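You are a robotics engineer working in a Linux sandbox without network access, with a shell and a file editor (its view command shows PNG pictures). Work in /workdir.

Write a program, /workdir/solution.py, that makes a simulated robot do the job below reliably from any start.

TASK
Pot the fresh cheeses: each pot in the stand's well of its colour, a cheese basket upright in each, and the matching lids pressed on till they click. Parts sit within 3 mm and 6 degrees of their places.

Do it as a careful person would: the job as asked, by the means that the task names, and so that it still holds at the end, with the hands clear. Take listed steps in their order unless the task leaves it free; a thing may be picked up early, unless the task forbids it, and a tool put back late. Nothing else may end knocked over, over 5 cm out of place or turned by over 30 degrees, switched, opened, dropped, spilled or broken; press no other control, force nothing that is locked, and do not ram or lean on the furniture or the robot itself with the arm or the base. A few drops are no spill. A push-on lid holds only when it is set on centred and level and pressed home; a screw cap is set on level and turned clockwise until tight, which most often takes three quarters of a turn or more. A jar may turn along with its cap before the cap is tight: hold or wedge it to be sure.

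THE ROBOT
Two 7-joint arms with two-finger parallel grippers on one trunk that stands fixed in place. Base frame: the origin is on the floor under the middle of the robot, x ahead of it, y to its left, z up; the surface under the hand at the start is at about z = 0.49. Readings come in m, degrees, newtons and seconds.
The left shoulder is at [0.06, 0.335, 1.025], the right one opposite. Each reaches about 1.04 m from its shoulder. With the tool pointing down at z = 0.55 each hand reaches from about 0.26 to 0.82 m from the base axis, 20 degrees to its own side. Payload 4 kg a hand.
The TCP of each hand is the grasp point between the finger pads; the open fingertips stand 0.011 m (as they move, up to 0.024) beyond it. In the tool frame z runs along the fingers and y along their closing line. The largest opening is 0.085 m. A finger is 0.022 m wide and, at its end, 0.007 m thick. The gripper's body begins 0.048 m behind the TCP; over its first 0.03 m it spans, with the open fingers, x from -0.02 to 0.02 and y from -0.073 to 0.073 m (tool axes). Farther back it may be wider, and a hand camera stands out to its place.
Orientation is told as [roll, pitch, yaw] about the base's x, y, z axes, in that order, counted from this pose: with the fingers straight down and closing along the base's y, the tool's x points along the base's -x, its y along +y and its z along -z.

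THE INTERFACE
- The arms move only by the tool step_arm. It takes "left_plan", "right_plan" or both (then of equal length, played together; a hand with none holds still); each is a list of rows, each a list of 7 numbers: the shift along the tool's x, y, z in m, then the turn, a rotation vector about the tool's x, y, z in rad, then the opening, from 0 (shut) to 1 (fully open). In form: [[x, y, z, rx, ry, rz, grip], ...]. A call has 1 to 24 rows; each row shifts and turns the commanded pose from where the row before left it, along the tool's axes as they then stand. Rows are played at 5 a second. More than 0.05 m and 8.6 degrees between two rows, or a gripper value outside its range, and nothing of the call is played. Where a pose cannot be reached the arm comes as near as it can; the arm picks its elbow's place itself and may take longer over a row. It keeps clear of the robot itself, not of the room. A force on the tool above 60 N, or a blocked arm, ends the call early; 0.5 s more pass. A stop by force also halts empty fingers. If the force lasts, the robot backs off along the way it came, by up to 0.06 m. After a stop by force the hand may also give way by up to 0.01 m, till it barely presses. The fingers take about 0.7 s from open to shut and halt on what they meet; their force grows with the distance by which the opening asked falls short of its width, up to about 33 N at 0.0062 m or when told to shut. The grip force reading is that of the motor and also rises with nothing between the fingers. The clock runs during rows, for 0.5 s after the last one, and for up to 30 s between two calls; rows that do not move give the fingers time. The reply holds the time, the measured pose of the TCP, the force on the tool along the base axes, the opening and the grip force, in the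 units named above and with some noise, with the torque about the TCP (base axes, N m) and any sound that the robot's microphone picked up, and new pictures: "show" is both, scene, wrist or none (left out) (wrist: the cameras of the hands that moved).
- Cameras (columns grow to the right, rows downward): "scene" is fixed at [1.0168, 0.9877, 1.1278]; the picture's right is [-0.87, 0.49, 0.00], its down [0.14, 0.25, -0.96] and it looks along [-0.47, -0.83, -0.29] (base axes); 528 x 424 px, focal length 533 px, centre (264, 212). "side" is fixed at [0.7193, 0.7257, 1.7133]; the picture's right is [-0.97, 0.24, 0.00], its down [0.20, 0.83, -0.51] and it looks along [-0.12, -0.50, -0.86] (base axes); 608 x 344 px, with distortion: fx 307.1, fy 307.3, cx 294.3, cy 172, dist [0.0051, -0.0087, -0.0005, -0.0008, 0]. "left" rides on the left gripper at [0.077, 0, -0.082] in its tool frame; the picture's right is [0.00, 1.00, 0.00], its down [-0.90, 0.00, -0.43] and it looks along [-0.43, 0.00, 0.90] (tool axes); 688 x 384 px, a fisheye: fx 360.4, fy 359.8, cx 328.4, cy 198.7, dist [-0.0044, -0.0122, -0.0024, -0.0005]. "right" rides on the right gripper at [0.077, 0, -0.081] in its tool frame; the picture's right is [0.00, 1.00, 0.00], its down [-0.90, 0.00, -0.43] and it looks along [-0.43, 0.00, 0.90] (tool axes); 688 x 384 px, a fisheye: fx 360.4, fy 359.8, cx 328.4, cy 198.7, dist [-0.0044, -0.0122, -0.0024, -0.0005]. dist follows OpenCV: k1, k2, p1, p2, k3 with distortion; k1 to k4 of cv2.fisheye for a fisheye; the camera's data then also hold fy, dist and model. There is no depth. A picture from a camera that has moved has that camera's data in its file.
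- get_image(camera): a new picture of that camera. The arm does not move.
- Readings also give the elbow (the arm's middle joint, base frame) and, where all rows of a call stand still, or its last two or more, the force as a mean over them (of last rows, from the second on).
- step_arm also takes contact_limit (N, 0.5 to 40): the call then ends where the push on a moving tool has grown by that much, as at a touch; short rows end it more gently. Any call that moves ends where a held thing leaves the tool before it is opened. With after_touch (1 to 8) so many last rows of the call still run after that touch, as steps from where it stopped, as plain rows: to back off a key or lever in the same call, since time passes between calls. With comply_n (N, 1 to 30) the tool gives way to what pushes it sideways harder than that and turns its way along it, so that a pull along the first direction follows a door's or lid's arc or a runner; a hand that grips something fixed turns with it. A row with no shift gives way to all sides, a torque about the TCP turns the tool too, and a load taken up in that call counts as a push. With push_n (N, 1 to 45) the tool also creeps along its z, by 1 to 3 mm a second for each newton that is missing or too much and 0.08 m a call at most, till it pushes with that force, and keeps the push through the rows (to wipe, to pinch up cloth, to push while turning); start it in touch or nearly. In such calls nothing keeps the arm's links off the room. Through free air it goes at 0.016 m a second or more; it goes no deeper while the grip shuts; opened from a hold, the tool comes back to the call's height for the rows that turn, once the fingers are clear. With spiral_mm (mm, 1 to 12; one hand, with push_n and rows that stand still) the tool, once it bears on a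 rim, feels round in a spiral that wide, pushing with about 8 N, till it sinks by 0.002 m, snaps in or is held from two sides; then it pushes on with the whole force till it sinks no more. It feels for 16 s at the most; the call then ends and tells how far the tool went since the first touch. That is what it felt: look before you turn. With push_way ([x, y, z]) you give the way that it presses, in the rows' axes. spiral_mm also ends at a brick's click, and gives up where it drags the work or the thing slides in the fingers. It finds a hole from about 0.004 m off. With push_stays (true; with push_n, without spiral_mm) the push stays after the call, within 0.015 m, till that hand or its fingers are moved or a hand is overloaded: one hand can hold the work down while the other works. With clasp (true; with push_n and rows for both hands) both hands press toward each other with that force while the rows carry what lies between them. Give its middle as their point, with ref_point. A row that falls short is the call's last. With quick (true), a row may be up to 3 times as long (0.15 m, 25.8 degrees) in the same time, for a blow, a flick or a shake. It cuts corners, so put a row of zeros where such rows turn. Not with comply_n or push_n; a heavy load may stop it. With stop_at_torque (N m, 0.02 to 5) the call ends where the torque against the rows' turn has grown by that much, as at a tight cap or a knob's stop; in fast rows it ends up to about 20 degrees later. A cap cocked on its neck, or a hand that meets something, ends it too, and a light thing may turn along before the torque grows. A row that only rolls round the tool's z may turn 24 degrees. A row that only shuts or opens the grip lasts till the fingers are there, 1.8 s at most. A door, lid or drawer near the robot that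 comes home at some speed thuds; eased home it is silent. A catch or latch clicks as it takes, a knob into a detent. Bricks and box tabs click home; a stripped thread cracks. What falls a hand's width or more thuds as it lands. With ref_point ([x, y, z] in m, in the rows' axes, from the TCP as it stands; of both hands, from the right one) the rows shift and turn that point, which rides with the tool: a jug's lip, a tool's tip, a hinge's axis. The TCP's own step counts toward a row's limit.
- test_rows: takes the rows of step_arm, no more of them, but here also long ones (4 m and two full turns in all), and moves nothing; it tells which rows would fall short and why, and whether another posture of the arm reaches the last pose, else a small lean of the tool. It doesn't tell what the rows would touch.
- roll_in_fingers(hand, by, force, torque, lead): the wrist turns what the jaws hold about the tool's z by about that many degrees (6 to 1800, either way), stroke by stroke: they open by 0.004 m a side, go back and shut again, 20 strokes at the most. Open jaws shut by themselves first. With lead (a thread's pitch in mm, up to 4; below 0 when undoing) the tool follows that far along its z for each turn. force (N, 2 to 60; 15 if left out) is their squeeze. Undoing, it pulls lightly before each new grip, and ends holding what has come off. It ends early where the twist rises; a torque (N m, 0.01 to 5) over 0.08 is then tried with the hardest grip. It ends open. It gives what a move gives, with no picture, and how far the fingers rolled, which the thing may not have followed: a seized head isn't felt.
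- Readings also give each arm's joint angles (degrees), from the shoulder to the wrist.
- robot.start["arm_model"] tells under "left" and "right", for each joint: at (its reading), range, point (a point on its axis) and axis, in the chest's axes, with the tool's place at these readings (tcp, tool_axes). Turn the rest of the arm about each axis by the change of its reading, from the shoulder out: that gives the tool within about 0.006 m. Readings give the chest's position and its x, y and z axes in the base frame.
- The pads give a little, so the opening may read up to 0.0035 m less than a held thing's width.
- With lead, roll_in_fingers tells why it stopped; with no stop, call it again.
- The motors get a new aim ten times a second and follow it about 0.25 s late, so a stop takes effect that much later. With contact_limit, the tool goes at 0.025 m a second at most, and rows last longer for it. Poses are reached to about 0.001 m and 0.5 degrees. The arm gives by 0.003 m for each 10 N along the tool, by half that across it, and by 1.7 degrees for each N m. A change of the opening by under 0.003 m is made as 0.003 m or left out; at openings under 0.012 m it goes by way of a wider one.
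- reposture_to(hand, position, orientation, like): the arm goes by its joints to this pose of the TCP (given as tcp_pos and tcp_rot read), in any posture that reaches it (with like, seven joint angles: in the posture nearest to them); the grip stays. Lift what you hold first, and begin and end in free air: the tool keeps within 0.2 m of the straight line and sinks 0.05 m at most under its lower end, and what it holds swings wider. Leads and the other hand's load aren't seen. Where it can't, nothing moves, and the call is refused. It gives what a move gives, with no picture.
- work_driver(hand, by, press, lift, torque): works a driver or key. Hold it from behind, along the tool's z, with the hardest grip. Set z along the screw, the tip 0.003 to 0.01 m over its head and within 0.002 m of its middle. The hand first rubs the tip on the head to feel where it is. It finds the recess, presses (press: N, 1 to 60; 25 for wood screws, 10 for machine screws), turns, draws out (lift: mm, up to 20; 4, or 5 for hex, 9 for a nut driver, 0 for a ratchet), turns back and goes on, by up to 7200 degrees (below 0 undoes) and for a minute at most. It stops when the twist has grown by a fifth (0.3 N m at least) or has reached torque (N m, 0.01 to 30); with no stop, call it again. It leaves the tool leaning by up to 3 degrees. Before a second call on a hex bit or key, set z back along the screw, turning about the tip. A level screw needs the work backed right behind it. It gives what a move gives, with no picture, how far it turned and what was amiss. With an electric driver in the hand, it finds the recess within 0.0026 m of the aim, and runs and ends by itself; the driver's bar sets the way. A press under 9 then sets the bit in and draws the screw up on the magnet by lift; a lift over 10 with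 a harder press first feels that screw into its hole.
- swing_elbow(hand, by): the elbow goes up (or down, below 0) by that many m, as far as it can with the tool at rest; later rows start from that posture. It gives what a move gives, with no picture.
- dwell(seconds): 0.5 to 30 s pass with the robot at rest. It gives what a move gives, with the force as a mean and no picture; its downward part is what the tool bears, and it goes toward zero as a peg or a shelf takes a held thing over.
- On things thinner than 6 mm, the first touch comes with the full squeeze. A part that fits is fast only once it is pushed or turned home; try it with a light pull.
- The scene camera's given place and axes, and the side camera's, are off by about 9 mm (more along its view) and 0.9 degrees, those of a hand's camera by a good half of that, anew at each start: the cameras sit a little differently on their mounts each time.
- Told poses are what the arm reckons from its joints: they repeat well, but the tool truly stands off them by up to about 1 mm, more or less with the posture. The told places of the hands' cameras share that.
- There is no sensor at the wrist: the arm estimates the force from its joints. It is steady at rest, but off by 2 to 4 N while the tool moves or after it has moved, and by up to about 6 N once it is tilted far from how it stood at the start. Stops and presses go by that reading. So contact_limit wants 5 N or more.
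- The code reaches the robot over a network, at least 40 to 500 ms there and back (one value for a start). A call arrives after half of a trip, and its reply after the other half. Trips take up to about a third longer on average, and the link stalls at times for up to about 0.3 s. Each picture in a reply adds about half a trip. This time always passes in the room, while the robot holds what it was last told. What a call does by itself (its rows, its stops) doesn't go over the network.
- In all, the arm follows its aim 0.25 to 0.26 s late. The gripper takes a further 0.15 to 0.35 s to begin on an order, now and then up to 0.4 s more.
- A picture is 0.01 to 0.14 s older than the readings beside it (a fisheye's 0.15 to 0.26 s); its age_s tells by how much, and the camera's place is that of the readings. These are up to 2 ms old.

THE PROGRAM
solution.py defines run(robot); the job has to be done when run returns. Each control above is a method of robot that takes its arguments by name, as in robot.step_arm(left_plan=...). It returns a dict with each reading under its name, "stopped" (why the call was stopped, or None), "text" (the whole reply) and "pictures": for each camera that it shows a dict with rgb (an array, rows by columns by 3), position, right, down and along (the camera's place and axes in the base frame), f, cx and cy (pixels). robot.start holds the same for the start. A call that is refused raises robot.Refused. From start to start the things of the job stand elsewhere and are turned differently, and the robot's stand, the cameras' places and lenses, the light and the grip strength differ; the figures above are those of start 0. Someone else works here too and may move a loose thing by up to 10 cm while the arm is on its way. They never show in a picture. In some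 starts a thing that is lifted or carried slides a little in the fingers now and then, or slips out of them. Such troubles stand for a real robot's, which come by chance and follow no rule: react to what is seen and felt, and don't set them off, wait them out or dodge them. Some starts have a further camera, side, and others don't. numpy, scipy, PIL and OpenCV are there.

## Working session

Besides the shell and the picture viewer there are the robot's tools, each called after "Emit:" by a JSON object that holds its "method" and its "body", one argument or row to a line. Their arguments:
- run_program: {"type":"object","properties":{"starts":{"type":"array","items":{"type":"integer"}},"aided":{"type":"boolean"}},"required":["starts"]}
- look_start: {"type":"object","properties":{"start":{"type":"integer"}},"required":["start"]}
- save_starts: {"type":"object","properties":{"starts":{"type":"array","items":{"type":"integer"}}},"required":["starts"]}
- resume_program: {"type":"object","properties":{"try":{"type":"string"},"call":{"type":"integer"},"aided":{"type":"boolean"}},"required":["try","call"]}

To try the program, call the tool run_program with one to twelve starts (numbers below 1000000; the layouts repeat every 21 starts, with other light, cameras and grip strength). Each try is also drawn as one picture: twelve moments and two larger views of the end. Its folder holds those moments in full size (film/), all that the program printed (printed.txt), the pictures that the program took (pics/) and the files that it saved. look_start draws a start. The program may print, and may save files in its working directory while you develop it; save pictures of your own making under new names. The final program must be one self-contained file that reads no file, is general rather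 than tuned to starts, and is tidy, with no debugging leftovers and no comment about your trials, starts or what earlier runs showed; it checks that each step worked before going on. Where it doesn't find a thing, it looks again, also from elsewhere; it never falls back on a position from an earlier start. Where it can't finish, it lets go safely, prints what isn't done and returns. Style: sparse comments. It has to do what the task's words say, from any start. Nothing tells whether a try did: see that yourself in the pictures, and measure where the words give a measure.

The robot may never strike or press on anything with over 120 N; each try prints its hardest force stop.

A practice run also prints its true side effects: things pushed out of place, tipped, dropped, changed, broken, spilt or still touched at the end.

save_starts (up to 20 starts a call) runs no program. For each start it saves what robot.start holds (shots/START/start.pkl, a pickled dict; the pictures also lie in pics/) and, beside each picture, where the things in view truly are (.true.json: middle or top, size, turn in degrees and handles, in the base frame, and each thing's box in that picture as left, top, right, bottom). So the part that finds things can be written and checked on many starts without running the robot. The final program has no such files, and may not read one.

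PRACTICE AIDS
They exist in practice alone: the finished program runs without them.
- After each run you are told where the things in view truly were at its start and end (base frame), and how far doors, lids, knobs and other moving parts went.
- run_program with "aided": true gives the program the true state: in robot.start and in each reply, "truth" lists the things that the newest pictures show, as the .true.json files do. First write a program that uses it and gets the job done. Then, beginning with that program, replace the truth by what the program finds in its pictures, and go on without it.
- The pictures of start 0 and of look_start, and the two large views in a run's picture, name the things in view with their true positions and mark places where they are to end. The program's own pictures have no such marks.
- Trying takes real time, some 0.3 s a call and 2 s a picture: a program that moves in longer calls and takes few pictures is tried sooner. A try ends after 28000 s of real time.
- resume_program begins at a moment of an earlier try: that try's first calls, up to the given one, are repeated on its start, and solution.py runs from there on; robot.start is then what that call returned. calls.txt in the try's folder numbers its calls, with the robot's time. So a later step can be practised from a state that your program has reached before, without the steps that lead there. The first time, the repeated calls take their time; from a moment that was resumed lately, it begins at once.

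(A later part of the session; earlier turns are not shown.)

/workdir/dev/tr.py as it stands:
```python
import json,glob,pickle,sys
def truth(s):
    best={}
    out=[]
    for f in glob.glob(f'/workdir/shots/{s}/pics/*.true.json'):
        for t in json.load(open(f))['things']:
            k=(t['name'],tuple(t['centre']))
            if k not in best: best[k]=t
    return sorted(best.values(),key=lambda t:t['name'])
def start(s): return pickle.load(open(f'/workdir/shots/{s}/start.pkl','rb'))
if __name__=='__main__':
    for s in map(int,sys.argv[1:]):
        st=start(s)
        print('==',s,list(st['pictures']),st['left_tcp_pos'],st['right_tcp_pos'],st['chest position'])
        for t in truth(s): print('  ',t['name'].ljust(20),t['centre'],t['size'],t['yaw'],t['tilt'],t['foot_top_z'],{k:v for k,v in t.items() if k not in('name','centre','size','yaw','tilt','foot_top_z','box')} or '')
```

```bash
cd /workdir; python3 dev/tr.py 11 12 13 14 15 16 17 18 19 20
```

```text
== 11 ['scene', 'right', 'left', 'side'] [0.445, 0.1141, 1.1302] [0.4199, -0.1861, 1.1292] [0.0, -0.0, 1.0248]
   black work board     [0.601, 0.126, 0.777] [0.76, 0.3, 0.014] -91.0 0 [0.77, 0.784] 
   blue cheese pot      [0.535, -0.099, 0.809] [0.058, 0.057, 0.05] -80.0 0 [0.784, 0.834] 
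   blue pot lid         [0.7, 0.442, 0.795] [0.059, 0.059, 0.023] -38.0 0 [0.784, 0.807] 
   cheese basket        [0.607, 0.434, 0.813] [0.044, 0.044, 0.058] -14.0 0 [0.784, 0.842] 
   cheese basket        [0.549, -0.28, 0.799] [0.044, 0.044, 0.058] -107.0 0 [0.77, 0.828] 
   cheese basket        [0.617, -0.109, 0.813] [0.044, 0.044, 0.058] 45.0 0 [0.784, 0.842] 
   cheese basket        [0.614, 0.339, 0.813] [0.044, 0.044, 0.058] 51.0 0 [0.784, 0.842] 
   green cheese pot     [0.798, 0.181, 0.797] [0.058, 0.057, 0.05] 69.0 86 [0.761, 0.833] 
   green pot lid        [0.44, 0.433, 0.791] [0.059, 0.059, 0.023] -48.0 20 [0.766, 0.816] 
   pot stand            [0.573, 0.14, 0.798] [0.188, 0.184, 0.028] -85.0 0 [0.784, 0.812] 
   red cheese pot       [0.473, 0.311, 0.809] [0.058, 0.057, 0.05] -69.0 0 [0.784, 0.834] 
   red pot lid          [0.72, -0.196, 0.795] [0.059, 0.059, 0.023] 146.0 0 [0.784, 0.807] 
   yellow cheese pot    [0.74, 0.321, 0.809] [0.058, 0.057, 0.05] -111.0 0 [0.784, 0.834] 
   yellow pot lid       [0.536, -0.18, 0.795] [0.059, 0.059, 0.023] 79.0 0 [0.784, 0.807] 
== 12 ['scene', 'right', 'left', 'side'] [0.4284, 0.167, 1.0572] [0.4199, -0.1875, 1.0963] [-0.0, 0.0001, 1.0248]
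   black work board     [0.6, 0.23, 0.777] [0.76, 0.3, 0.014] -90.0 0 [0.77, 0.784] 
   blue cheese pot      [0.545, 0.075, 0.809] [0.058, 0.057, 0.05] -90.0 0 [0.784, 0.834] 
   blue pot lid         [0.671, 0.608, 0.795] [0.059, 0.059, 0.023] 124.0 0 [0.784, 0.807] 
   cheese basket        [0.504, 0.559, 0.813] [0.044, 0.044, 0.058] 86.0 0 [0.784, 0.842] 
   cheese basket        [0.484, -0.107, 0.813] [0.044, 0.044, 0.058] 25.0 0 [0.784, 0.842] 
   cheese basket        [0.734, -0.082, 0.813] [0.044, 0.044, 0.058] -147.0 0 [0.784, 0.842] 
   cheese basket        [0.747, 0.401, 0.813] [0.044, 0.044, 0.058] -88.0 0 [0.784, 0.842] 
   green cheese pot     [0.793, 0.17, 0.797] [0.058, 0.057, 0.05] -70.0 86 [0.761, 0.833] 
   green pot lid        [0.462, 0.481, 0.795] [0.059, 0.059, 0.023] -64.0 0 [0.784, 0.807] 
   pot stand            [0.61, 0.23, 0.798] [0.188, 0.184, 0.028] -90.0 0 [0.784, 0.812] 
   red cheese pot       [0.452, 0.382, 0.809] [0.058, 0.057, 0.05] -138.0 0 [0.784, 0.834] 
   red pot lid          [0.612, -0.067, 0.795] [0.059, 0.059, 0.023] -179.0 0 [0.784, 0.807] 
   yellow cheese pot    [0.612, 0.385, 0.809] [0.058, 0.057, 0.05] 54.0 0 [0.784, 0.834] 
   yellow pot lid       [0.597, -0.17, 0.79] [0.059, 0.059, 0.023] 56.0 18 [0.766, 0.813] 
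== 13 ['scene', 'right', 'left', 'side'] [0.4238, 0.1798, 1.1265] [0.4444, -0.1183, 1.1176] [0.0, -0.0001, 1.0247]
   black work board     [0.65, 0.23, 0.777] [0.76, 0.3, 0.014] -90.0 0 [0.77, 0.784] 
   blue cheese pot      [0.595, 0.075, 0.809] [0.058, 0.057, 0.05] -90.0 0 [0.784, 0.834] 
   blue pot lid         [0.78, 0.612, 0.791] [0.059, 0.059, 0.023] 34.0 21 [0.766, 0.817] 
   cheese basket        [0.624, 0.558, 0.813] [0.044, 0.044, 0.058] 8.0 0 [0.784, 0.842] 
   cheese basket        [0.595, -0.01, 0.813] [0.044, 0.044, 0.058] -90.0 0 [0.784, 0.842] 
   cheese basket        [0.71, -0.01, 0.813] [0.044, 0.044, 0.058] -90.0 0 [0.784, 0.842] 
   cheese basket        [0.752, 0.462, 0.813] [0.044, 0.044, 0.058] -174.0 0 [0.784, 0.842] 
   green cheese pot     [0.797, 0.074, 0.809] [0.058, 0.057, 0.05] -92.0 0 [0.784, 0.834] 
   green pot lid        [0.488, 0.501, 0.792] [0.059, 0.059, 0.023] 120.0 22 [0.766, 0.818] 
   pot stand            [0.66, 0.23, 0.798] [0.188, 0.184, 0.028] -90.0 0 [0.784, 0.812] 
   red cheese pot       [0.544, 0.382, 0.809] [0.058, 0.057, 0.05] 1.0 0 [0.784, 0.834] 
   red pot lid          [0.726, -0.079, 0.795] [0.059, 0.059, 0.023] -91.0 0 [0.784, 0.807] 
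   yellow cheese pot    [0.672, 0.387, 0.809] [0.058, 0.057, 0.05] -106.0 0 [0.784, 0.834] 
   yellow pot lid       [0.611, -0.131, 0.795] [0.059, 0.059, 0.023] 19.0 0 [0.784, 0.807] 
== 14 ['scene', 'right', 'left', 'side'] [0.421, 0.1838, 1.1303] [0.499, -0.2163, 1.061] [0.0, 0.0, 1.0248]
   black work board     [0.65, 0.18, 0.777] [0.76, 0.3, 0.014] -90.0 0 [0.77, 0.784] 
   blue cheese pot      [0.595, 0.025, 0.809] [0.058, 0.057, 0.05] -90.0 0 [0.784, 0.834] 
   blue pot lid         [0.651, 0.551, 0.795] [0.059, 0.059, 0.023] -111.0 0 [0.784, 0.807] 
   cheese basket        [0.595, 0.42, 0.813] [0.044, 0.044, 0.058] -90.0 0 [0.784, 0.842] 
   cheese basket        [0.605, -0.051, 0.813] [0.044, 0.044, 0.058] 38.0 0 [0.784, 0.842] 
   cheese basket        [0.719, -0.11, 0.813] [0.044, 0.044, 0.058] 123.0 0 [0.784, 0.842] 
   cheese basket        [0.86, 0.398, 0.792] [0.044, 0.044, 0.058] -93.0 90 [0.762, 0.821] 
   green cheese pot     [0.699, 0.04, 0.809] [0.058, 0.057, 0.05] -88.0 0 [0.784, 0.834] 
   green pot lid        [0.49, 0.502, 0.792] [0.059, 0.059, 0.023] -98.0 23 [0.768, 0.816] 
   pot stand            [0.66, 0.18, 0.798] [0.188, 0.184, 0.028] -90.0 0 [0.784, 0.812] 
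   red cheese pot       [0.512, 0.294, 0.809] [0.058, 0.057, 0.05] -23.0 0 [0.784, 0.834] 
   red pot lid          [0.739, -0.214, 0.791] [0.059, 0.059, 0.023] -108.0 20 [0.767, 0.815] 
   yellow cheese pot    [0.694, 0.348, 0.809] [0.058, 0.057, 0.05] 87.0 0 [0.784, 0.834] 
   yellow pot lid       [0.643, -0.22, 0.79] [0.059, 0.059, 0.023] 62.0 18 [0.767, 0.813] 
== 15 ['scene', 'right', 'left', 'side'] [0.507, 0.1957, 1.046] [0.49, -0.2356, 1.0515] [-0.0, -0.0001, 1.0248]
   black work board     [0.6, 0.18, 0.777] [0.76, 0.3, 0.014] -90.0 0 [0.77, 0.784] 
   blue cheese pot      [0.532, 0.013, 0.809] [0.058, 0.057, 0.05] 75.0 0 [0.784, 0.834] 
   blue pot lid         [0.67, 0.57, 0.792] [0.059, 0.059, 0.023] 179.0 23 [0.77, 0.815] 
   cheese basket        [0.475, 0.464, 0.813] [0.044, 0.044, 0.058] 94.0 0 [0.784, 0.842] 
   cheese basket        [0.551, -0.076, 0.813] [0.044, 0.044, 0.058] 153.0 0 [0.784, 0.842] 
   cheese basket        [0.722, -0.104, 0.813] [0.044, 0.044, 0.058] -179.0 0 [0.784, 0.842] 
   cheese basket        [0.654, 0.32, 0.813] [0.044, 0.044, 0.058] -165.0 0 [0.784, 0.842] 
   green cheese pot     [0.71, 0.024, 0.809] [0.058, 0.057, 0.05] -89.0 0 [0.784, 0.834] 
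   green pot lid        [0.746, 0.505, 0.795] [0.059, 0.059, 0.023] 85.0 0 [0.784, 0.807] 
   pot stand            [0.61, 0.18, 0.798] [0.188, 0.184, 0.028] -90.0 0 [0.784, 0.812] 
   red cheese pot       [0.505, 0.344, 0.809] [0.058, 0.057, 0.05] 151.0 0 [0.784, 0.834] 
   red pot lid          [0.731, -0.177, 0.795] [0.059, 0.059, 0.023] 93.0 0 [0.784, 0.807] 
   yellow cheese pot    [0.77, 0.213, 0.803] [0.058, 0.057, 0.05] -58.0 24 [0.764, 0.841] 
   yellow pot lid       [0.509, -0.171, 0.795] [0.059, 0.059, 0.023] -37.0 0 [0.784, 0.807] 
== 16 ['scene', 'right', 'left', 'side'] [0.4283, 0.1672, 1.0658] [0.476, -0.2641, 1.0844] [-0.0001, -0.0, 1.0248]
   black work board     [0.6, 0.18, 0.777] [0.76, 0.3, 0.014] -90.0 0 [0.77, 0.784] 
   blue cheese pot      [0.552, -0.234, 0.795] [0.058, 0.057, 0.05] -85.0 0 [0.77, 0.82] 
   blue pot lid         [0.748, 0.48, 0.795] [0.059, 0.059, 0.023] -104.0 0 [0.784, 0.807] 
   cheese basket        [0.666, 0.503, 0.813] [0.044, 0.044, 0.058] 146.0 0 [0.784, 0.842] 
   cheese basket        [0.471, -0.185, 0.813] [0.044, 0.044, 0.058] -166.0 0 [0.784, 0.842] 
   cheese basket        [0.741, -0.173, 0.813] [0.044, 0.044, 0.058] -6.0 0 [0.784, 0.842] 
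   cheese basket        [0.65, 0.408, 0.813] [0.044, 0.044, 0.058] 5.0 0 [0.784, 0.842] 
   green cheese pot     [0.66, 0.025, 0.809] [0.058, 0.057, 0.05] -90.0 0 [0.784, 0.834] 
   green pot lid        [0.508, 0.424, 0.795] [0.059, 0.059, 0.023] 39.0 0 [0.784, 0.807] 
   pot stand            [0.61, 0.18, 0.798] [0.188, 0.184, 0.028] -90.0 0 [0.784, 0.812] 
   red cheese pot       [0.545, 0.335, 0.809] [0.058, 0.057, 0.05] -90.0 0 [0.784, 0.834] 
   red pot lid          [0.734, -0.084, 0.795] [0.059, 0.059, 0.023] 24.0 0 [0.784, 0.807] 
   yellow cheese pot    [0.66, 0.335, 0.809] [0.058, 0.057, 0.05] -90.0 0 [0.784, 0.834] 
   yellow pot lid       [0.523, -0.064, 0.795] [0.059, 0.059, 0.023] -160.0 0 [0.784, 0.807] 
== 17 ['scene', 'right', 'left', 'side'] [0.506, 0.1983, 1.0503] [0.4713, -0.2715, 1.079] [0.0, -0.0001, 1.0245]
   black work board     [0.65, 0.13, 0.777] [0.76, 0.3, 0.014] -90.0 0 [0.77, 0.784] 
   blue cheese pot      [0.581, -0.025, 0.809] [0.058, 0.057, 0.05] 159.0 0 [0.784, 0.834] 
   blue pot lid         [0.701, 0.492, 0.795] [0.059, 0.059, 0.023] 85.0 0 [0.784, 0.807] 
   cheese basket        [0.6, 0.355, 0.813] [0.044, 0.044, 0.058] 124.0 0 [0.784, 0.842] 
   cheese basket        [0.616, -0.124, 0.813] [0.044, 0.044, 0.058] 8.0 0 [0.784, 0.842] 
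   cheese basket        [0.737, -0.125, 0.813] [0.044, 0.044, 0.058] 41.0 0 [0.784, 0.842] 
   cheese basket        [0.859, 0.362, 0.792] [0.044, 0.044, 0.058] 89.0 90 [0.762, 0.821] 
   green cheese pot     [0.773, -0.027, 0.809] [0.058, 0.057, 0.05] -107.0 0 [0.784, 0.834] 
   green pot lid        [0.795, 0.467, 0.795] [0.059, 0.059, 0.023] 45.0 0 [0.784, 0.807] 
   pot stand            [0.66, 0.13, 0.798] [0.188, 0.184, 0.028] -90.0 0 [0.784, 0.812] 
   red cheese pot       [0.501, 0.235, 0.809] [0.058, 0.057, 0.05] -155.0 0 [0.784, 0.834] 
   red pot lid          [0.716, -0.262, 0.792] [0.059, 0.059, 0.023] 28.0 22 [0.766, 0.818] 
   yellow cheese pot    [0.714, 0.343, 0.809] [0.058, 0.057, 0.05] -152.0 0 [0.784, 0.834] 
   yellow pot lid       [0.534, -0.184, 0.795] [0.059, 0.059, 0.023] -79.0 0 [0.784, 0.807] 
== 18 ['scene', 'right', 'left', 'side'] [0.4172, 0.1922, 1.1294] [0.3927, -0.2381, 1.127] [-0.0001, -0.0, 1.0247]
   black work board     [0.65, 0.13, 0.777] [0.76, 0.3, 0.014] -90.0 0 [0.77, 0.784] 
   blue cheese pot      [0.595, -0.025, 0.809] [0.058, 0.057, 0.05] -90.0 0 [0.784, 0.834] 
   blue pot lid         [0.532, 0.364, 0.795] [0.059, 0.059, 0.023] -162.0 0 [0.784, 0.807] 
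   cheese basket        [0.636, 0.379, 0.813] [0.044, 0.044, 0.058] 179.0 0 [0.784, 0.842] 
   cheese basket        [0.596, -0.314, 0.792] [0.044, 0.044, 0.058] 1.0 90 [0.767, 0.816] 
   cheese basket        [0.703, -0.174, 0.813] [0.044, 0.044, 0.058] 162.0 0 [0.784, 0.842] 
   cheese basket        [0.78, 0.349, 0.813] [0.044, 0.044, 0.058] 98.0 0 [0.784, 0.842] 
   green cheese pot     [0.819, -0.02, 0.803] [0.058, 0.057, 0.05] -19.0 24 [0.765, 0.84] 
   green pot lid        [0.756, 0.487, 0.795] [0.059, 0.059, 0.023] 58.0 0 [0.784, 0.807] 
   pot stand            [0.66, 0.13, 0.798] [0.188, 0.184, 0.028] -90.0 0 [0.784, 0.812] 
   red cheese pot       [0.458, 0.25, 0.797] [0.058, 0.057, 0.05] 71.0 86 [0.761, 0.833] 
   red pot lid          [0.789, -0.13, 0.795] [0.059, 0.059, 0.023] -5.0 0 [0.784, 0.807] 
   yellow cheese pot    [0.71, 0.285, 0.809] [0.058, 0.057, 0.05] -90.0 0 [0.784, 0.834] 
   yellow pot lid       [0.57, -0.18, 0.795] [0.059, 0.059, 0.023] -1.0 0 [0.784, 0.807] 
== 19 ['scene', 'right', 'left', 'side'] [0.4077, 0.2127, 1.098] [0.4329, -0.1564, 1.1075] [0.0001, 0.0001, 1.0248]
   black work board     [0.65, 0.28, 0.777] [0.76, 0.3, 0.014] -90.0 0 [0.77, 0.784] 
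   blue cheese pot      [0.595, 0.125, 0.809] [0.058, 0.057, 0.05] -90.0 0 [0.784, 0.834] 
   blue pot lid         [0.793, 0.632, 0.795] [0.059, 0.059, 0.023] 136.0 0 [0.784, 0.807] 
   cheese basket        [0.655, 0.537, 0.813] [0.044, 0.044, 0.058] 33.0 0 [0.784, 0.842] 
   cheese basket        [0.643, 0.047, 0.813] [0.044, 0.044, 0.058] 67.0 0 [0.784, 0.842] 
   cheese basket        [0.862, -0.029, 0.792] [0.044, 0.044, 0.058] -92.0 90 [0.769, 0.815] 
   cheese basket        [0.746, 0.475, 0.813] [0.044, 0.044, 0.058] 168.0 0 [0.784, 0.842] 
   green cheese pot     [0.732, 0.127, 0.809] [0.058, 0.057, 0.05] -34.0 0 [0.784, 0.834] 
   green pot lid        [0.552, 0.592, 0.795] [0.059, 0.059, 0.023] -18.0 0 [0.784, 0.807] 
   pot stand            [0.66, 0.28, 0.798] [0.188, 0.184, 0.028] -90.0 0 [0.784, 0.812] 
   red cheese pot       [0.518, 0.481, 0.809] [0.058, 0.057, 0.05] 111.0 0 [0.784, 0.834] 
   red pot lid          [0.687, -0.092, 0.795] [0.059, 0.059, 0.023] -177.0 0 [0.784, 0.807] 
   yellow cheese pot    [0.674, 0.427, 0.809] [0.058, 0.057, 0.05] -88.0 0 [0.784, 0.834] 
   yellow pot lid       [0.595, -0.112, 0.792] [0.059, 0.059, 0.023] 116.0 22 [0.766, 0.817] 
== 20 ['scene', 'right', 'left', 'side'] [0.468, 0.2768, 1.034] [0.4444, -0.1165, 1.1311] [0.0, 0.0001, 1.0247]
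   black work board     [0.6, 0.28, 0.777] [0.76, 0.3, 0.014] -90.0 0 [0.77, 0.784] 
   blue cheese pot      [0.545, 0.125, 0.809] [0.058, 0.057, 0.05] -90.0 0 [0.784, 0.834] 
   blue pot lid         [0.643, 0.638, 0.795] [0.059, 0.059, 0.023] 15.0 0 [0.784, 0.807] 
   cheese basket        [0.511, 0.531, 0.813] [0.044, 0.044, 0.058] 107.0 0 [0.784, 0.842] 
   cheese basket        [0.569, 0.035, 0.813] [0.044, 0.044, 0.058] 20.0 0 [0.784, 0.842] 
   cheese basket        [0.725, 0.045, 0.813] [0.044, 0.044, 0.058] 19.0 0 [0.784, 0.842] 
   cheese basket        [0.7, 0.53, 0.813] [0.044, 0.044, 0.058] -55.0 0 [0.784, 0.842] 
   green cheese pot     [0.69, 0.134, 0.809] [0.058, 0.057, 0.05] -99.0 0 [0.784, 0.834] 
   green pot lid        [0.54, 0.608, 0.795] [0.059, 0.059, 0.023] 180.0 0 [0.784, 0.807] 
   pot stand            [0.61, 0.28, 0.798] [0.188, 0.184, 0.028] -90.0 0 [0.784, 0.812] 
   red cheese pot       [0.473, 0.331, 0.809] [0.058, 0.057, 0.05] 173.0 0 [0.784, 0.834] 
   red pot lid          [0.744, -0.092, 0.791] [0.059, 0.059, 0.023] -137.0 20 [0.769, 0.812] 
   yellow cheese pot    [0.796, 0.232, 0.797] [0.058, 0.057, 0.05] 72.0 86 [0.761, 0.833] 
   yellow pot lid       [0.552, -0.122, 0.789] [0.059, 0.059, 0.023] 141.0 17 [0.767, 0.812] 
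```

```bash
cd /workdir; cat > dev/mont.py <<'E'
import cv2,numpy as np,sys
def montage(files,out,cols=3,scale=1.0,labels=None):
    ims=[cv2.imread(f) if isinstance(f,str) else f for f in files]
    ims=[i for i in ims if i is not None]
    if scale!=1: ims=[cv2.resize(i,None,fx=scale,fy=scale,interpolation=cv2.INTER_AREA if scale<1 else cv2.INTER_CUBIC) for i in ims]
    h=max(i.shape[0] for i in ims); w=max(i.shape[1] for i in ims)
    rows=(len(ims)+cols-1)//cols
    M=np.zeros((rows*h,cols*w,3),np.uint8)
    for k,i in enumerate(ims):
        r,c=divmod(k,cols); M[r*h:r*h+i.shape[0],c*w:c*w+i.shape[1]]=i
        if labels: cv2.putText(M,str(labels[k]),(c*w+4,r*h+18),0,0.6,(255,0,255),2)
    cv2.imwrite(out,M)
E
mkdir -p v; python3 -c "
import sys; sys.path.insert(0,'dev')
from mont import *
montage([f'shots/{s}/pics/000_left.png' for s in range(0,12)],'v/a.png',3,1,list(range(12)))
montage([f'shots/{s}/pics/000_left.png' for s in range(12,24)],'v/b.png',3,1,list(range(12,24)))
"
```

```text
(no output)
```

View /workdir/v/a.png

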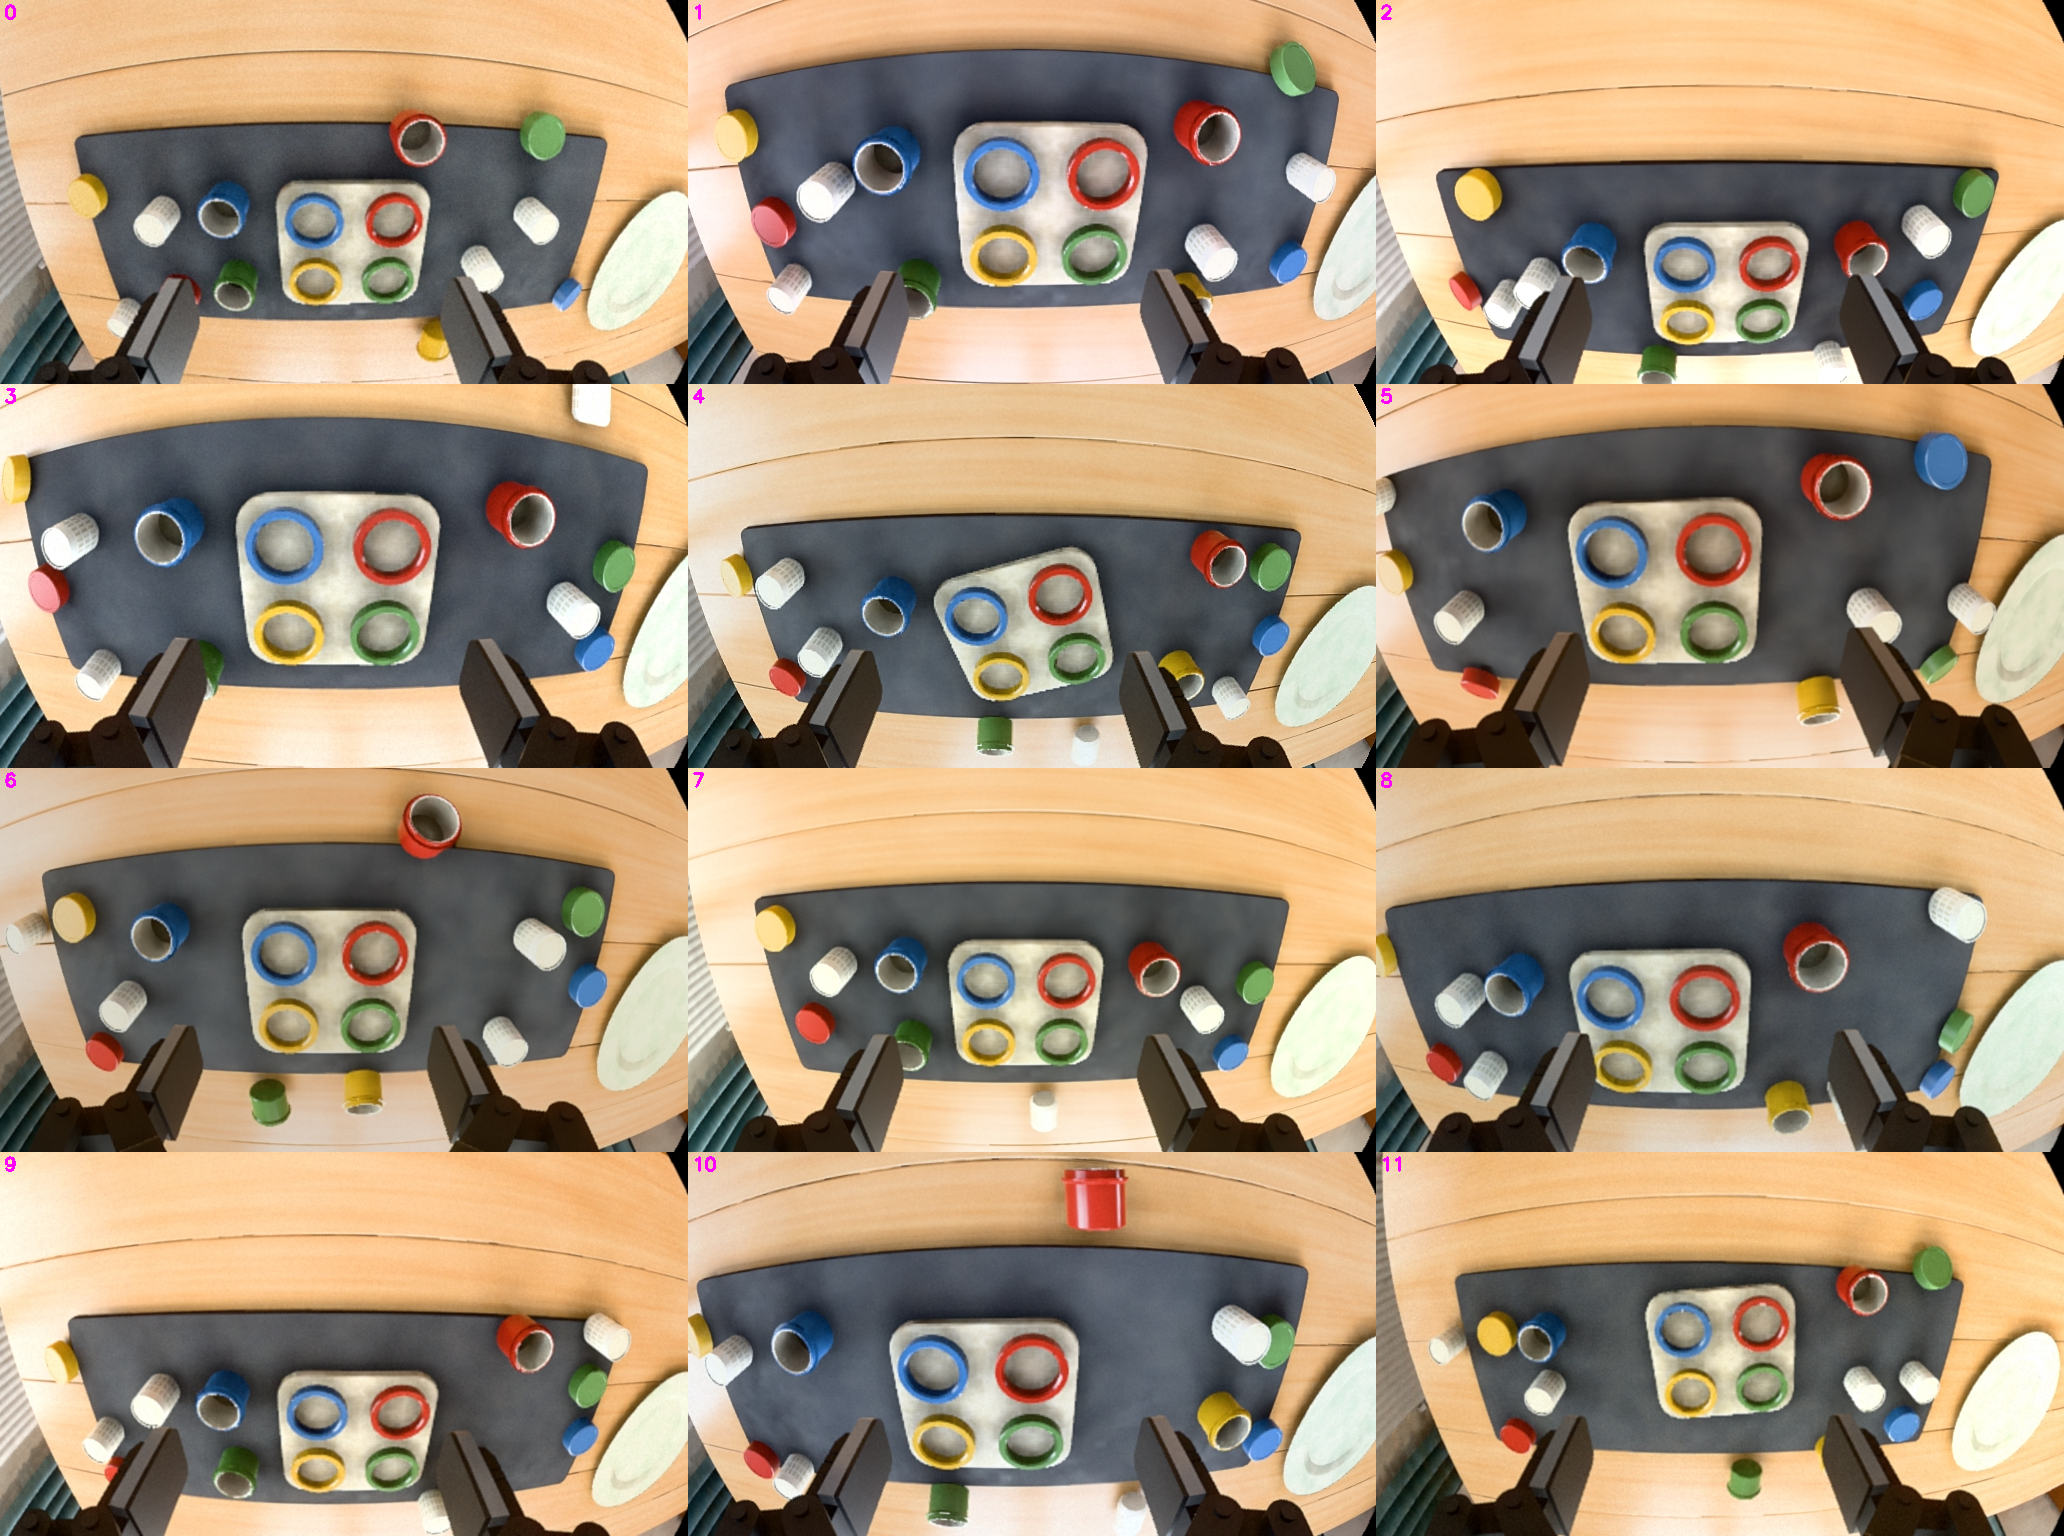

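View /workdir/v/b.png

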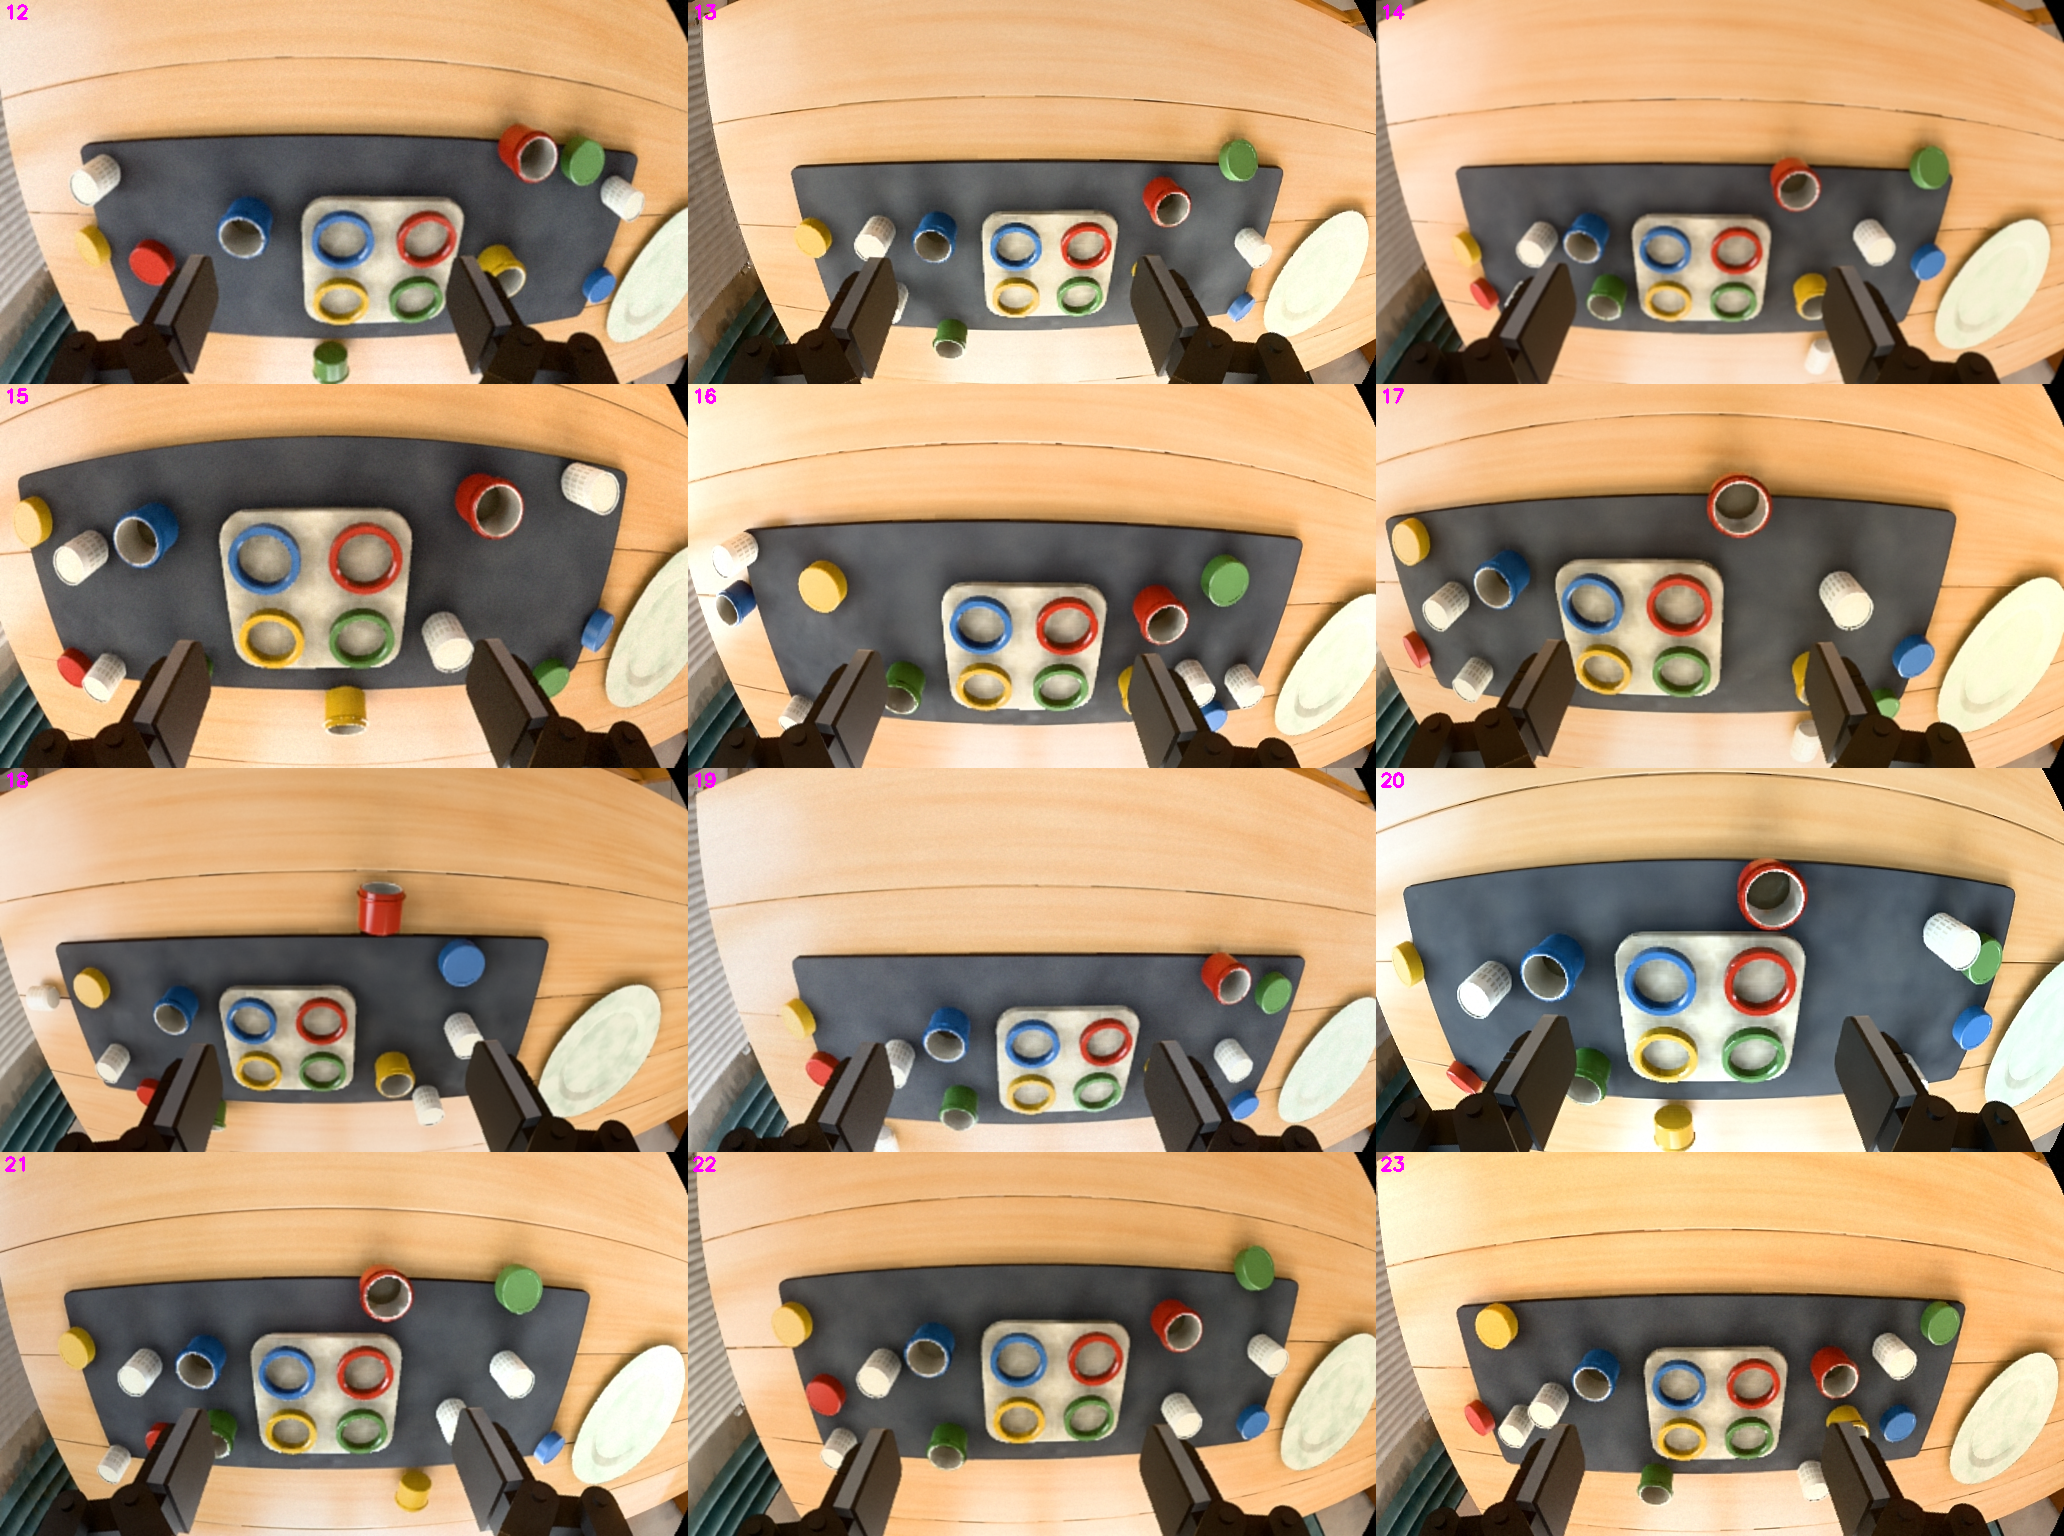

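```bash
cd /workdir; cat > dev/base.py <<'E'
import numpy as np, pickle, os, sys, time
from scipy.spatial.transform import Rotation as Rot
R0=np.diag([-1.,1,-1])
def rpy(r,p,y): return Rot.from_euler('xyz',[r,p,y],degrees=True).as_matrix()@R0
class Bot:
    def __init__(s,robot):
        s.r=robot; s.last=robot.start; s.log=[]; s.grip={'left':1.,'right':1.}
    def pose(s,h): return np.array(s.last[h+'_tcp_pos']), rpy(*s.last[h+'_tcp_rot'])
    def rows(s,h,p,R,grip,step=0.04,turn=7.5,start=None):
        p0,Ra=start or s.pose(h)
        rv=Rot.from_matrix(Ra.T@R).as_rotvec()
        n=int(max(1,np.ceil(np.linalg.norm(p-p0)/step),np.ceil(np.degrees(np.linalg.norm(rv))/turn)))
        out=[];Rc=Ra
        for i in range(n):
            out.append([*map(float,Rc.T@(p-p0)/n),*map(float,rv/n),float(grip)])
            Rc=Rc@Rot.from_rotvec(rv/n).as_matrix()
        return out
    def play(s,h,rows,**k):
        for i in range(0,len(rows),24):
            s.last=s.r.step_arm(**{h+'_plan':rows[i:i+24]},**k)
            if s.last['stopped']: print('STOP',s.last['stopped']); break
        return s.last
    def move(s,h,p,R,grip=None,step=0.04,**k):
        if grip is not None: s.grip[h]=grip
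        p=np.array(p,float)
        s.play(h,s.rows(h,p,R,s.grip[h],step),**k)
        q,Q=s.pose(h)
        print(h,'t',s.last['time_s'],'err',np.round((q-p)*1000,1),round(np.degrees(Rot.from_matrix(Q.T@R).magnitude()),2),s.last[h+'_joint angles'],s.last[h+'_ft_force'],s.last[h+'_grip_width'])
    def snap(s,cam,tag=''):
        r=s.r.get_image(camera=cam)
        d=dict(s.last); d.update(r); d['tag']=tag; d['cam']=cam
        s.log.append(d); return d
    def save(s,n='log.pkl'): pickle.dump(s.log,open(n,'wb'))
E
cat > solution.py <<'E'
import sys,os
print(os.getcwd(), os.listdir('.'), os.path.exists('/workdir/dev/base.py'))
E
cat dev/base.py >> solution.py; cat >> solution.py <<'E'
def look(b,h,target,dist,yaw,tilt,tag):
    R=Rot.from_euler('z',yaw,degrees=True).as_matrix()@rpy(0,tilt,0)
    cam=np.array(target)-dist*(R@np.array([-0.43,0,0.903]))
    p=cam-R@np.array([0.077,0,-0.082])
    b.move(h,p,R); return b.snap(h,tag)
def run(robot):
    b=Bot(robot)
    print(robot.start.keys()); print(robot.start.get('truth'))
    print([a for a in dir(robot) if not a.startswith('_')])
    d=look(b,'left',[0.61,0.18,0.8],0.25,0,0,'stand')
    print(d['text']); print(d.keys())
    look(b,'left',[0.565,0.225,0.8],0.17,0,0,'well')
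    look(b,'left',[0.565,0.225,0.8],0.2,0,-20,'well')
    look(b,'left',[0.457,0.245,0.82],0.17,0,0,'pot')
    look(b,'left',[0.457,0.245,0.82],0.19,0,-25,'pot')
    look(b,'left',[0.457,0.245,0.82],0.17,0,25,'pot')
    look(b,'left',[0.562,0.424,0.82],0.18,0,0,'basket')
    look(b,'left',[0.562,0.424,0.82],0.2,0,-25,'basket')
    look(b,'left',[0.451,0.421,0.8],0.19,0,0,'lid')
    look(b,'left',[0.451,0.421,0.8],0.2,0,-25,'lid')
    look(b,'left',[0.728,0.569,0.8],0.2,0,-10,'tlid')
    look(b,'left',[0.794,0.323,0.8],0.2,0,-10,'lying')
    b.snap('scene'); b.snap('side')
    print(robot.test_rows(left_plan=[[0,0,-0.1,0,0,0,1],[0,0,0,0,0,1.5,1]]))
    print(robot.test_rows(left_plan=[[0,0,-0.1,0,0,0,1],[0,0,0,0,0,-1.5,1],[0,0,0,0,0,-1.5,1]]))
    print(b.last['text'])
    b.save()
E
```

```text
(no output)
```

Emit:
{"method": "run_program", "body": {
  "starts": [0],
  "aided": true
}}

```text
start 0: the program ran to its end; ended at 31 s after 28 calls; force stops 0; side effects: none; picture: runs/003_start0/film.png
truly, at the start (base frame, m): pot stand middle [0.61, 0.18, 0.798], turned -90.0 degrees; red cheese pot middle [0.457, 0.245, 0.809], turned 94.0 degrees; cheese basket middle [0.562, 0.424, 0.813], turned -109.0 degrees; blue cheese pot middle [0.545, 0.025, 0.809], turned -90.0 degrees; cheese basket middle [0.558, -0.065, 0.813], turned 94.0 degrees; green cheese pot middle [0.66, 0.025, 0.809], turned -90.0 degrees; cheese basket middle [0.74, -0.178, 0.813], turned 95.0 degrees; yellow cheese pot middle [0.794, 0.323, 0.798], turned 87.0 degrees; cheese basket middle [0.636, 0.357, 0.813], turned -80.0 degrees; red pot lid middle [0.694, -0.071, 0.795], turned 132.0 degrees; blue pot lid middle [0.728, 0.569, 0.791], turned 140.0 degrees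; green pot lid middle [0.451, 0.421, 0.795], turned -30.0 degrees; yellow pot lid middle [0.533, -0.188, 0.795], turned 20.0 degrees; black work board middle [0.6, 0.18, 0.777], turned -90.0 degrees
truly, at the end (base frame, m): pot stand middle [0.61, 0.18, 0.798], turned -90.0 degrees; red cheese pot middle [0.457, 0.245, 0.809], turned 94.0 degrees; cheese basket middle [0.562, 0.424, 0.813], turned -109.0 degrees; blue cheese pot middle [0.545, 0.025, 0.809], turned -90.0 degrees; cheese basket middle [0.558, -0.065, 0.813], turned 94.0 degrees; green cheese pot middle [0.66, 0.025, 0.809], turned -90.0 degrees; cheese basket middle [0.74, -0.178, 0.813], turned 95.0 degrees; yellow cheese pot middle [0.794, 0.323, 0.798], turned 87.0 degrees; cheese basket middle [0.636, 0.357, 0.813], turned -80.0 degrees; red pot lid middle [0.694, -0.071, 0.795], turned 132.0 degrees; blue pot lid middle [0.728, 0.569, 0.791], turned 140.0 degrees; green pot lid middle [0.451, 0.421, 0.795], turned -30.0 degrees; yellow pot lid middle [0.533, -0.188, 0.795], turned 20.0 degrees; black work board middle [0.6, 0.18, 0.777], turned -90.0 degrees; dining table middle [0.65, 0.68, 0.385], turned 180.0 degrees
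truly, parts that move: white mailer front wall turns from 90 (shut) to 0 (open) degrees: 0 at the start, 0 to 0 on the way, 0 at the end
 [0.545, 0.025, 0.809], 'size': [0.058, 0.057, 0.05], 'yaw': -90.0, 'tilt': 0, 'foot_top_z': [0.784, 0.834]}, {'name': 'cheese basket', 'centre': [0.558, -0.065, 0.813], 'size': [0.044, 0.044, 0.058], 'yaw': 94.0, 'tilt': 0, 'foot_top_z': [0.784, 0.842]}, {'name': 'green cheese pot', 'centre': [0.66, 0.025, 0.809], 'size': [0.058, 0.057, 0.05], 'yaw': -90.0, 'tilt': 0, 'foot_top_z': [0.784, 0.834]}, {'name': 'cheese basket', 'centre': [0.74, -0.178, 0.813], 'size': [0.044, 0.044, 0.058], 'yaw': 95.0, 'tilt': 0, 'foot_top_z': [0.784, 0.842]}, {'name': 'yellow cheese pot', 'centre': [0.794, 0.323, 0.798], 'size': [0.058, 0.057, 0.05], 'yaw': 87.0, 'tilt': 86, 'foot_top_z': [0.761, 0.834]}, {'name': 'cheese basket', 'centre': [0.636, 0.357, 0.813], 'size': [0.044, 0.044, 0.058], 'yaw': -80.0, 'tilt': 0, 'foot_top_z': [0.784, 0.842]}, {'name': 'red pot lid', 'centre': [0.694, -0.071, 0.795], 'size': [0.059, 0.059, 0.023], 'yaw': 132.0, 'tilt': 0, 'foot_top_z': [0.784, 0.807]}, {'name': 'blue pot lid', 'centre': [0.728, 0.569, 0.791], 'size': [0.059, 0.059, 0.023], 'yaw': 140.0, 'tilt': 20, 'foot_top_z': [0.766, 0.816]}, {'name': 'green pot lid', 'centre': [0.451, 0.421, 0.795], 'size': [0.059, 0.059, 0.023], 'yaw': -30.0, 'tilt': 0, 'foot_top_z': [0.784, 0.807]}, {'name': 'yellow pot lid', 'centre': [0.533, -0.188, 0.795], 'size': [0.059, 0.059, 0.023], 'yaw': 20.0, 'tilt': 0, 'foot_top_z': [0.784, 0.807]}, {'name': 'black work board', 'centre': [0.6, 0.18, 0.777], 'size': [0.76, 0.3, 0.014], 'yaw': -90.0, 'tilt': 0, 'foot_top_z': [0.77, 0.784]}, {'name': 'dining table', 'centre': [0.65, 0.68, 0.385], 'size': [0.939, 2.1, 0.77], 'yaw': 180.0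, 'tilt': 0, 'foot_top_z': [0.0, 0.77]}], 'pictures': {}}
time_s: 28.8
left_tcp_pos: [0.7686, 0.3249, 0.8948]
left_tcp_rot: [0.4, -10.2, 0.1]
left_ft_force: [-1.4, -1.6, -1.2]
left_wrist_torque: [0.32, -0.29, 0.1]
left_grip_width: 0.0852
left_grasp_force: 0.0
left_joint angles: [-16.8, 67.2, -65.4, 45.1, 61.5, 80.9, 156.2]
left_elbow: [0.4258, 0.45, 1.1929]
right_tcp_pos: [0.4227, -0.1805, 1.0653]
right_tcp_rot: [-0.1, 0.2, 0.0]
right_ft_force: [-0.2, 1.0, 0.6]
right_wrist_torque: [-0.17, -0.05, -0.2]
right_grip_width: 0.0852
right_grasp_force: 0.0
right_joint angles: [-18.5, 19.6, -56.4, 88.4, 16.4, 81.0, 141.0]
right_elbow: [0.1872, -0.381, 1.423]
left joints allow a turn about the tool's z of: [20.0, -350.0]
chest position: [-0.0001, -0.0001, 1.0249]
chest axes: [[1.0, 0.0, 0.0], [0.0, 1.0, -0.0001], [0.0, 0.0001, 1.0]]
```

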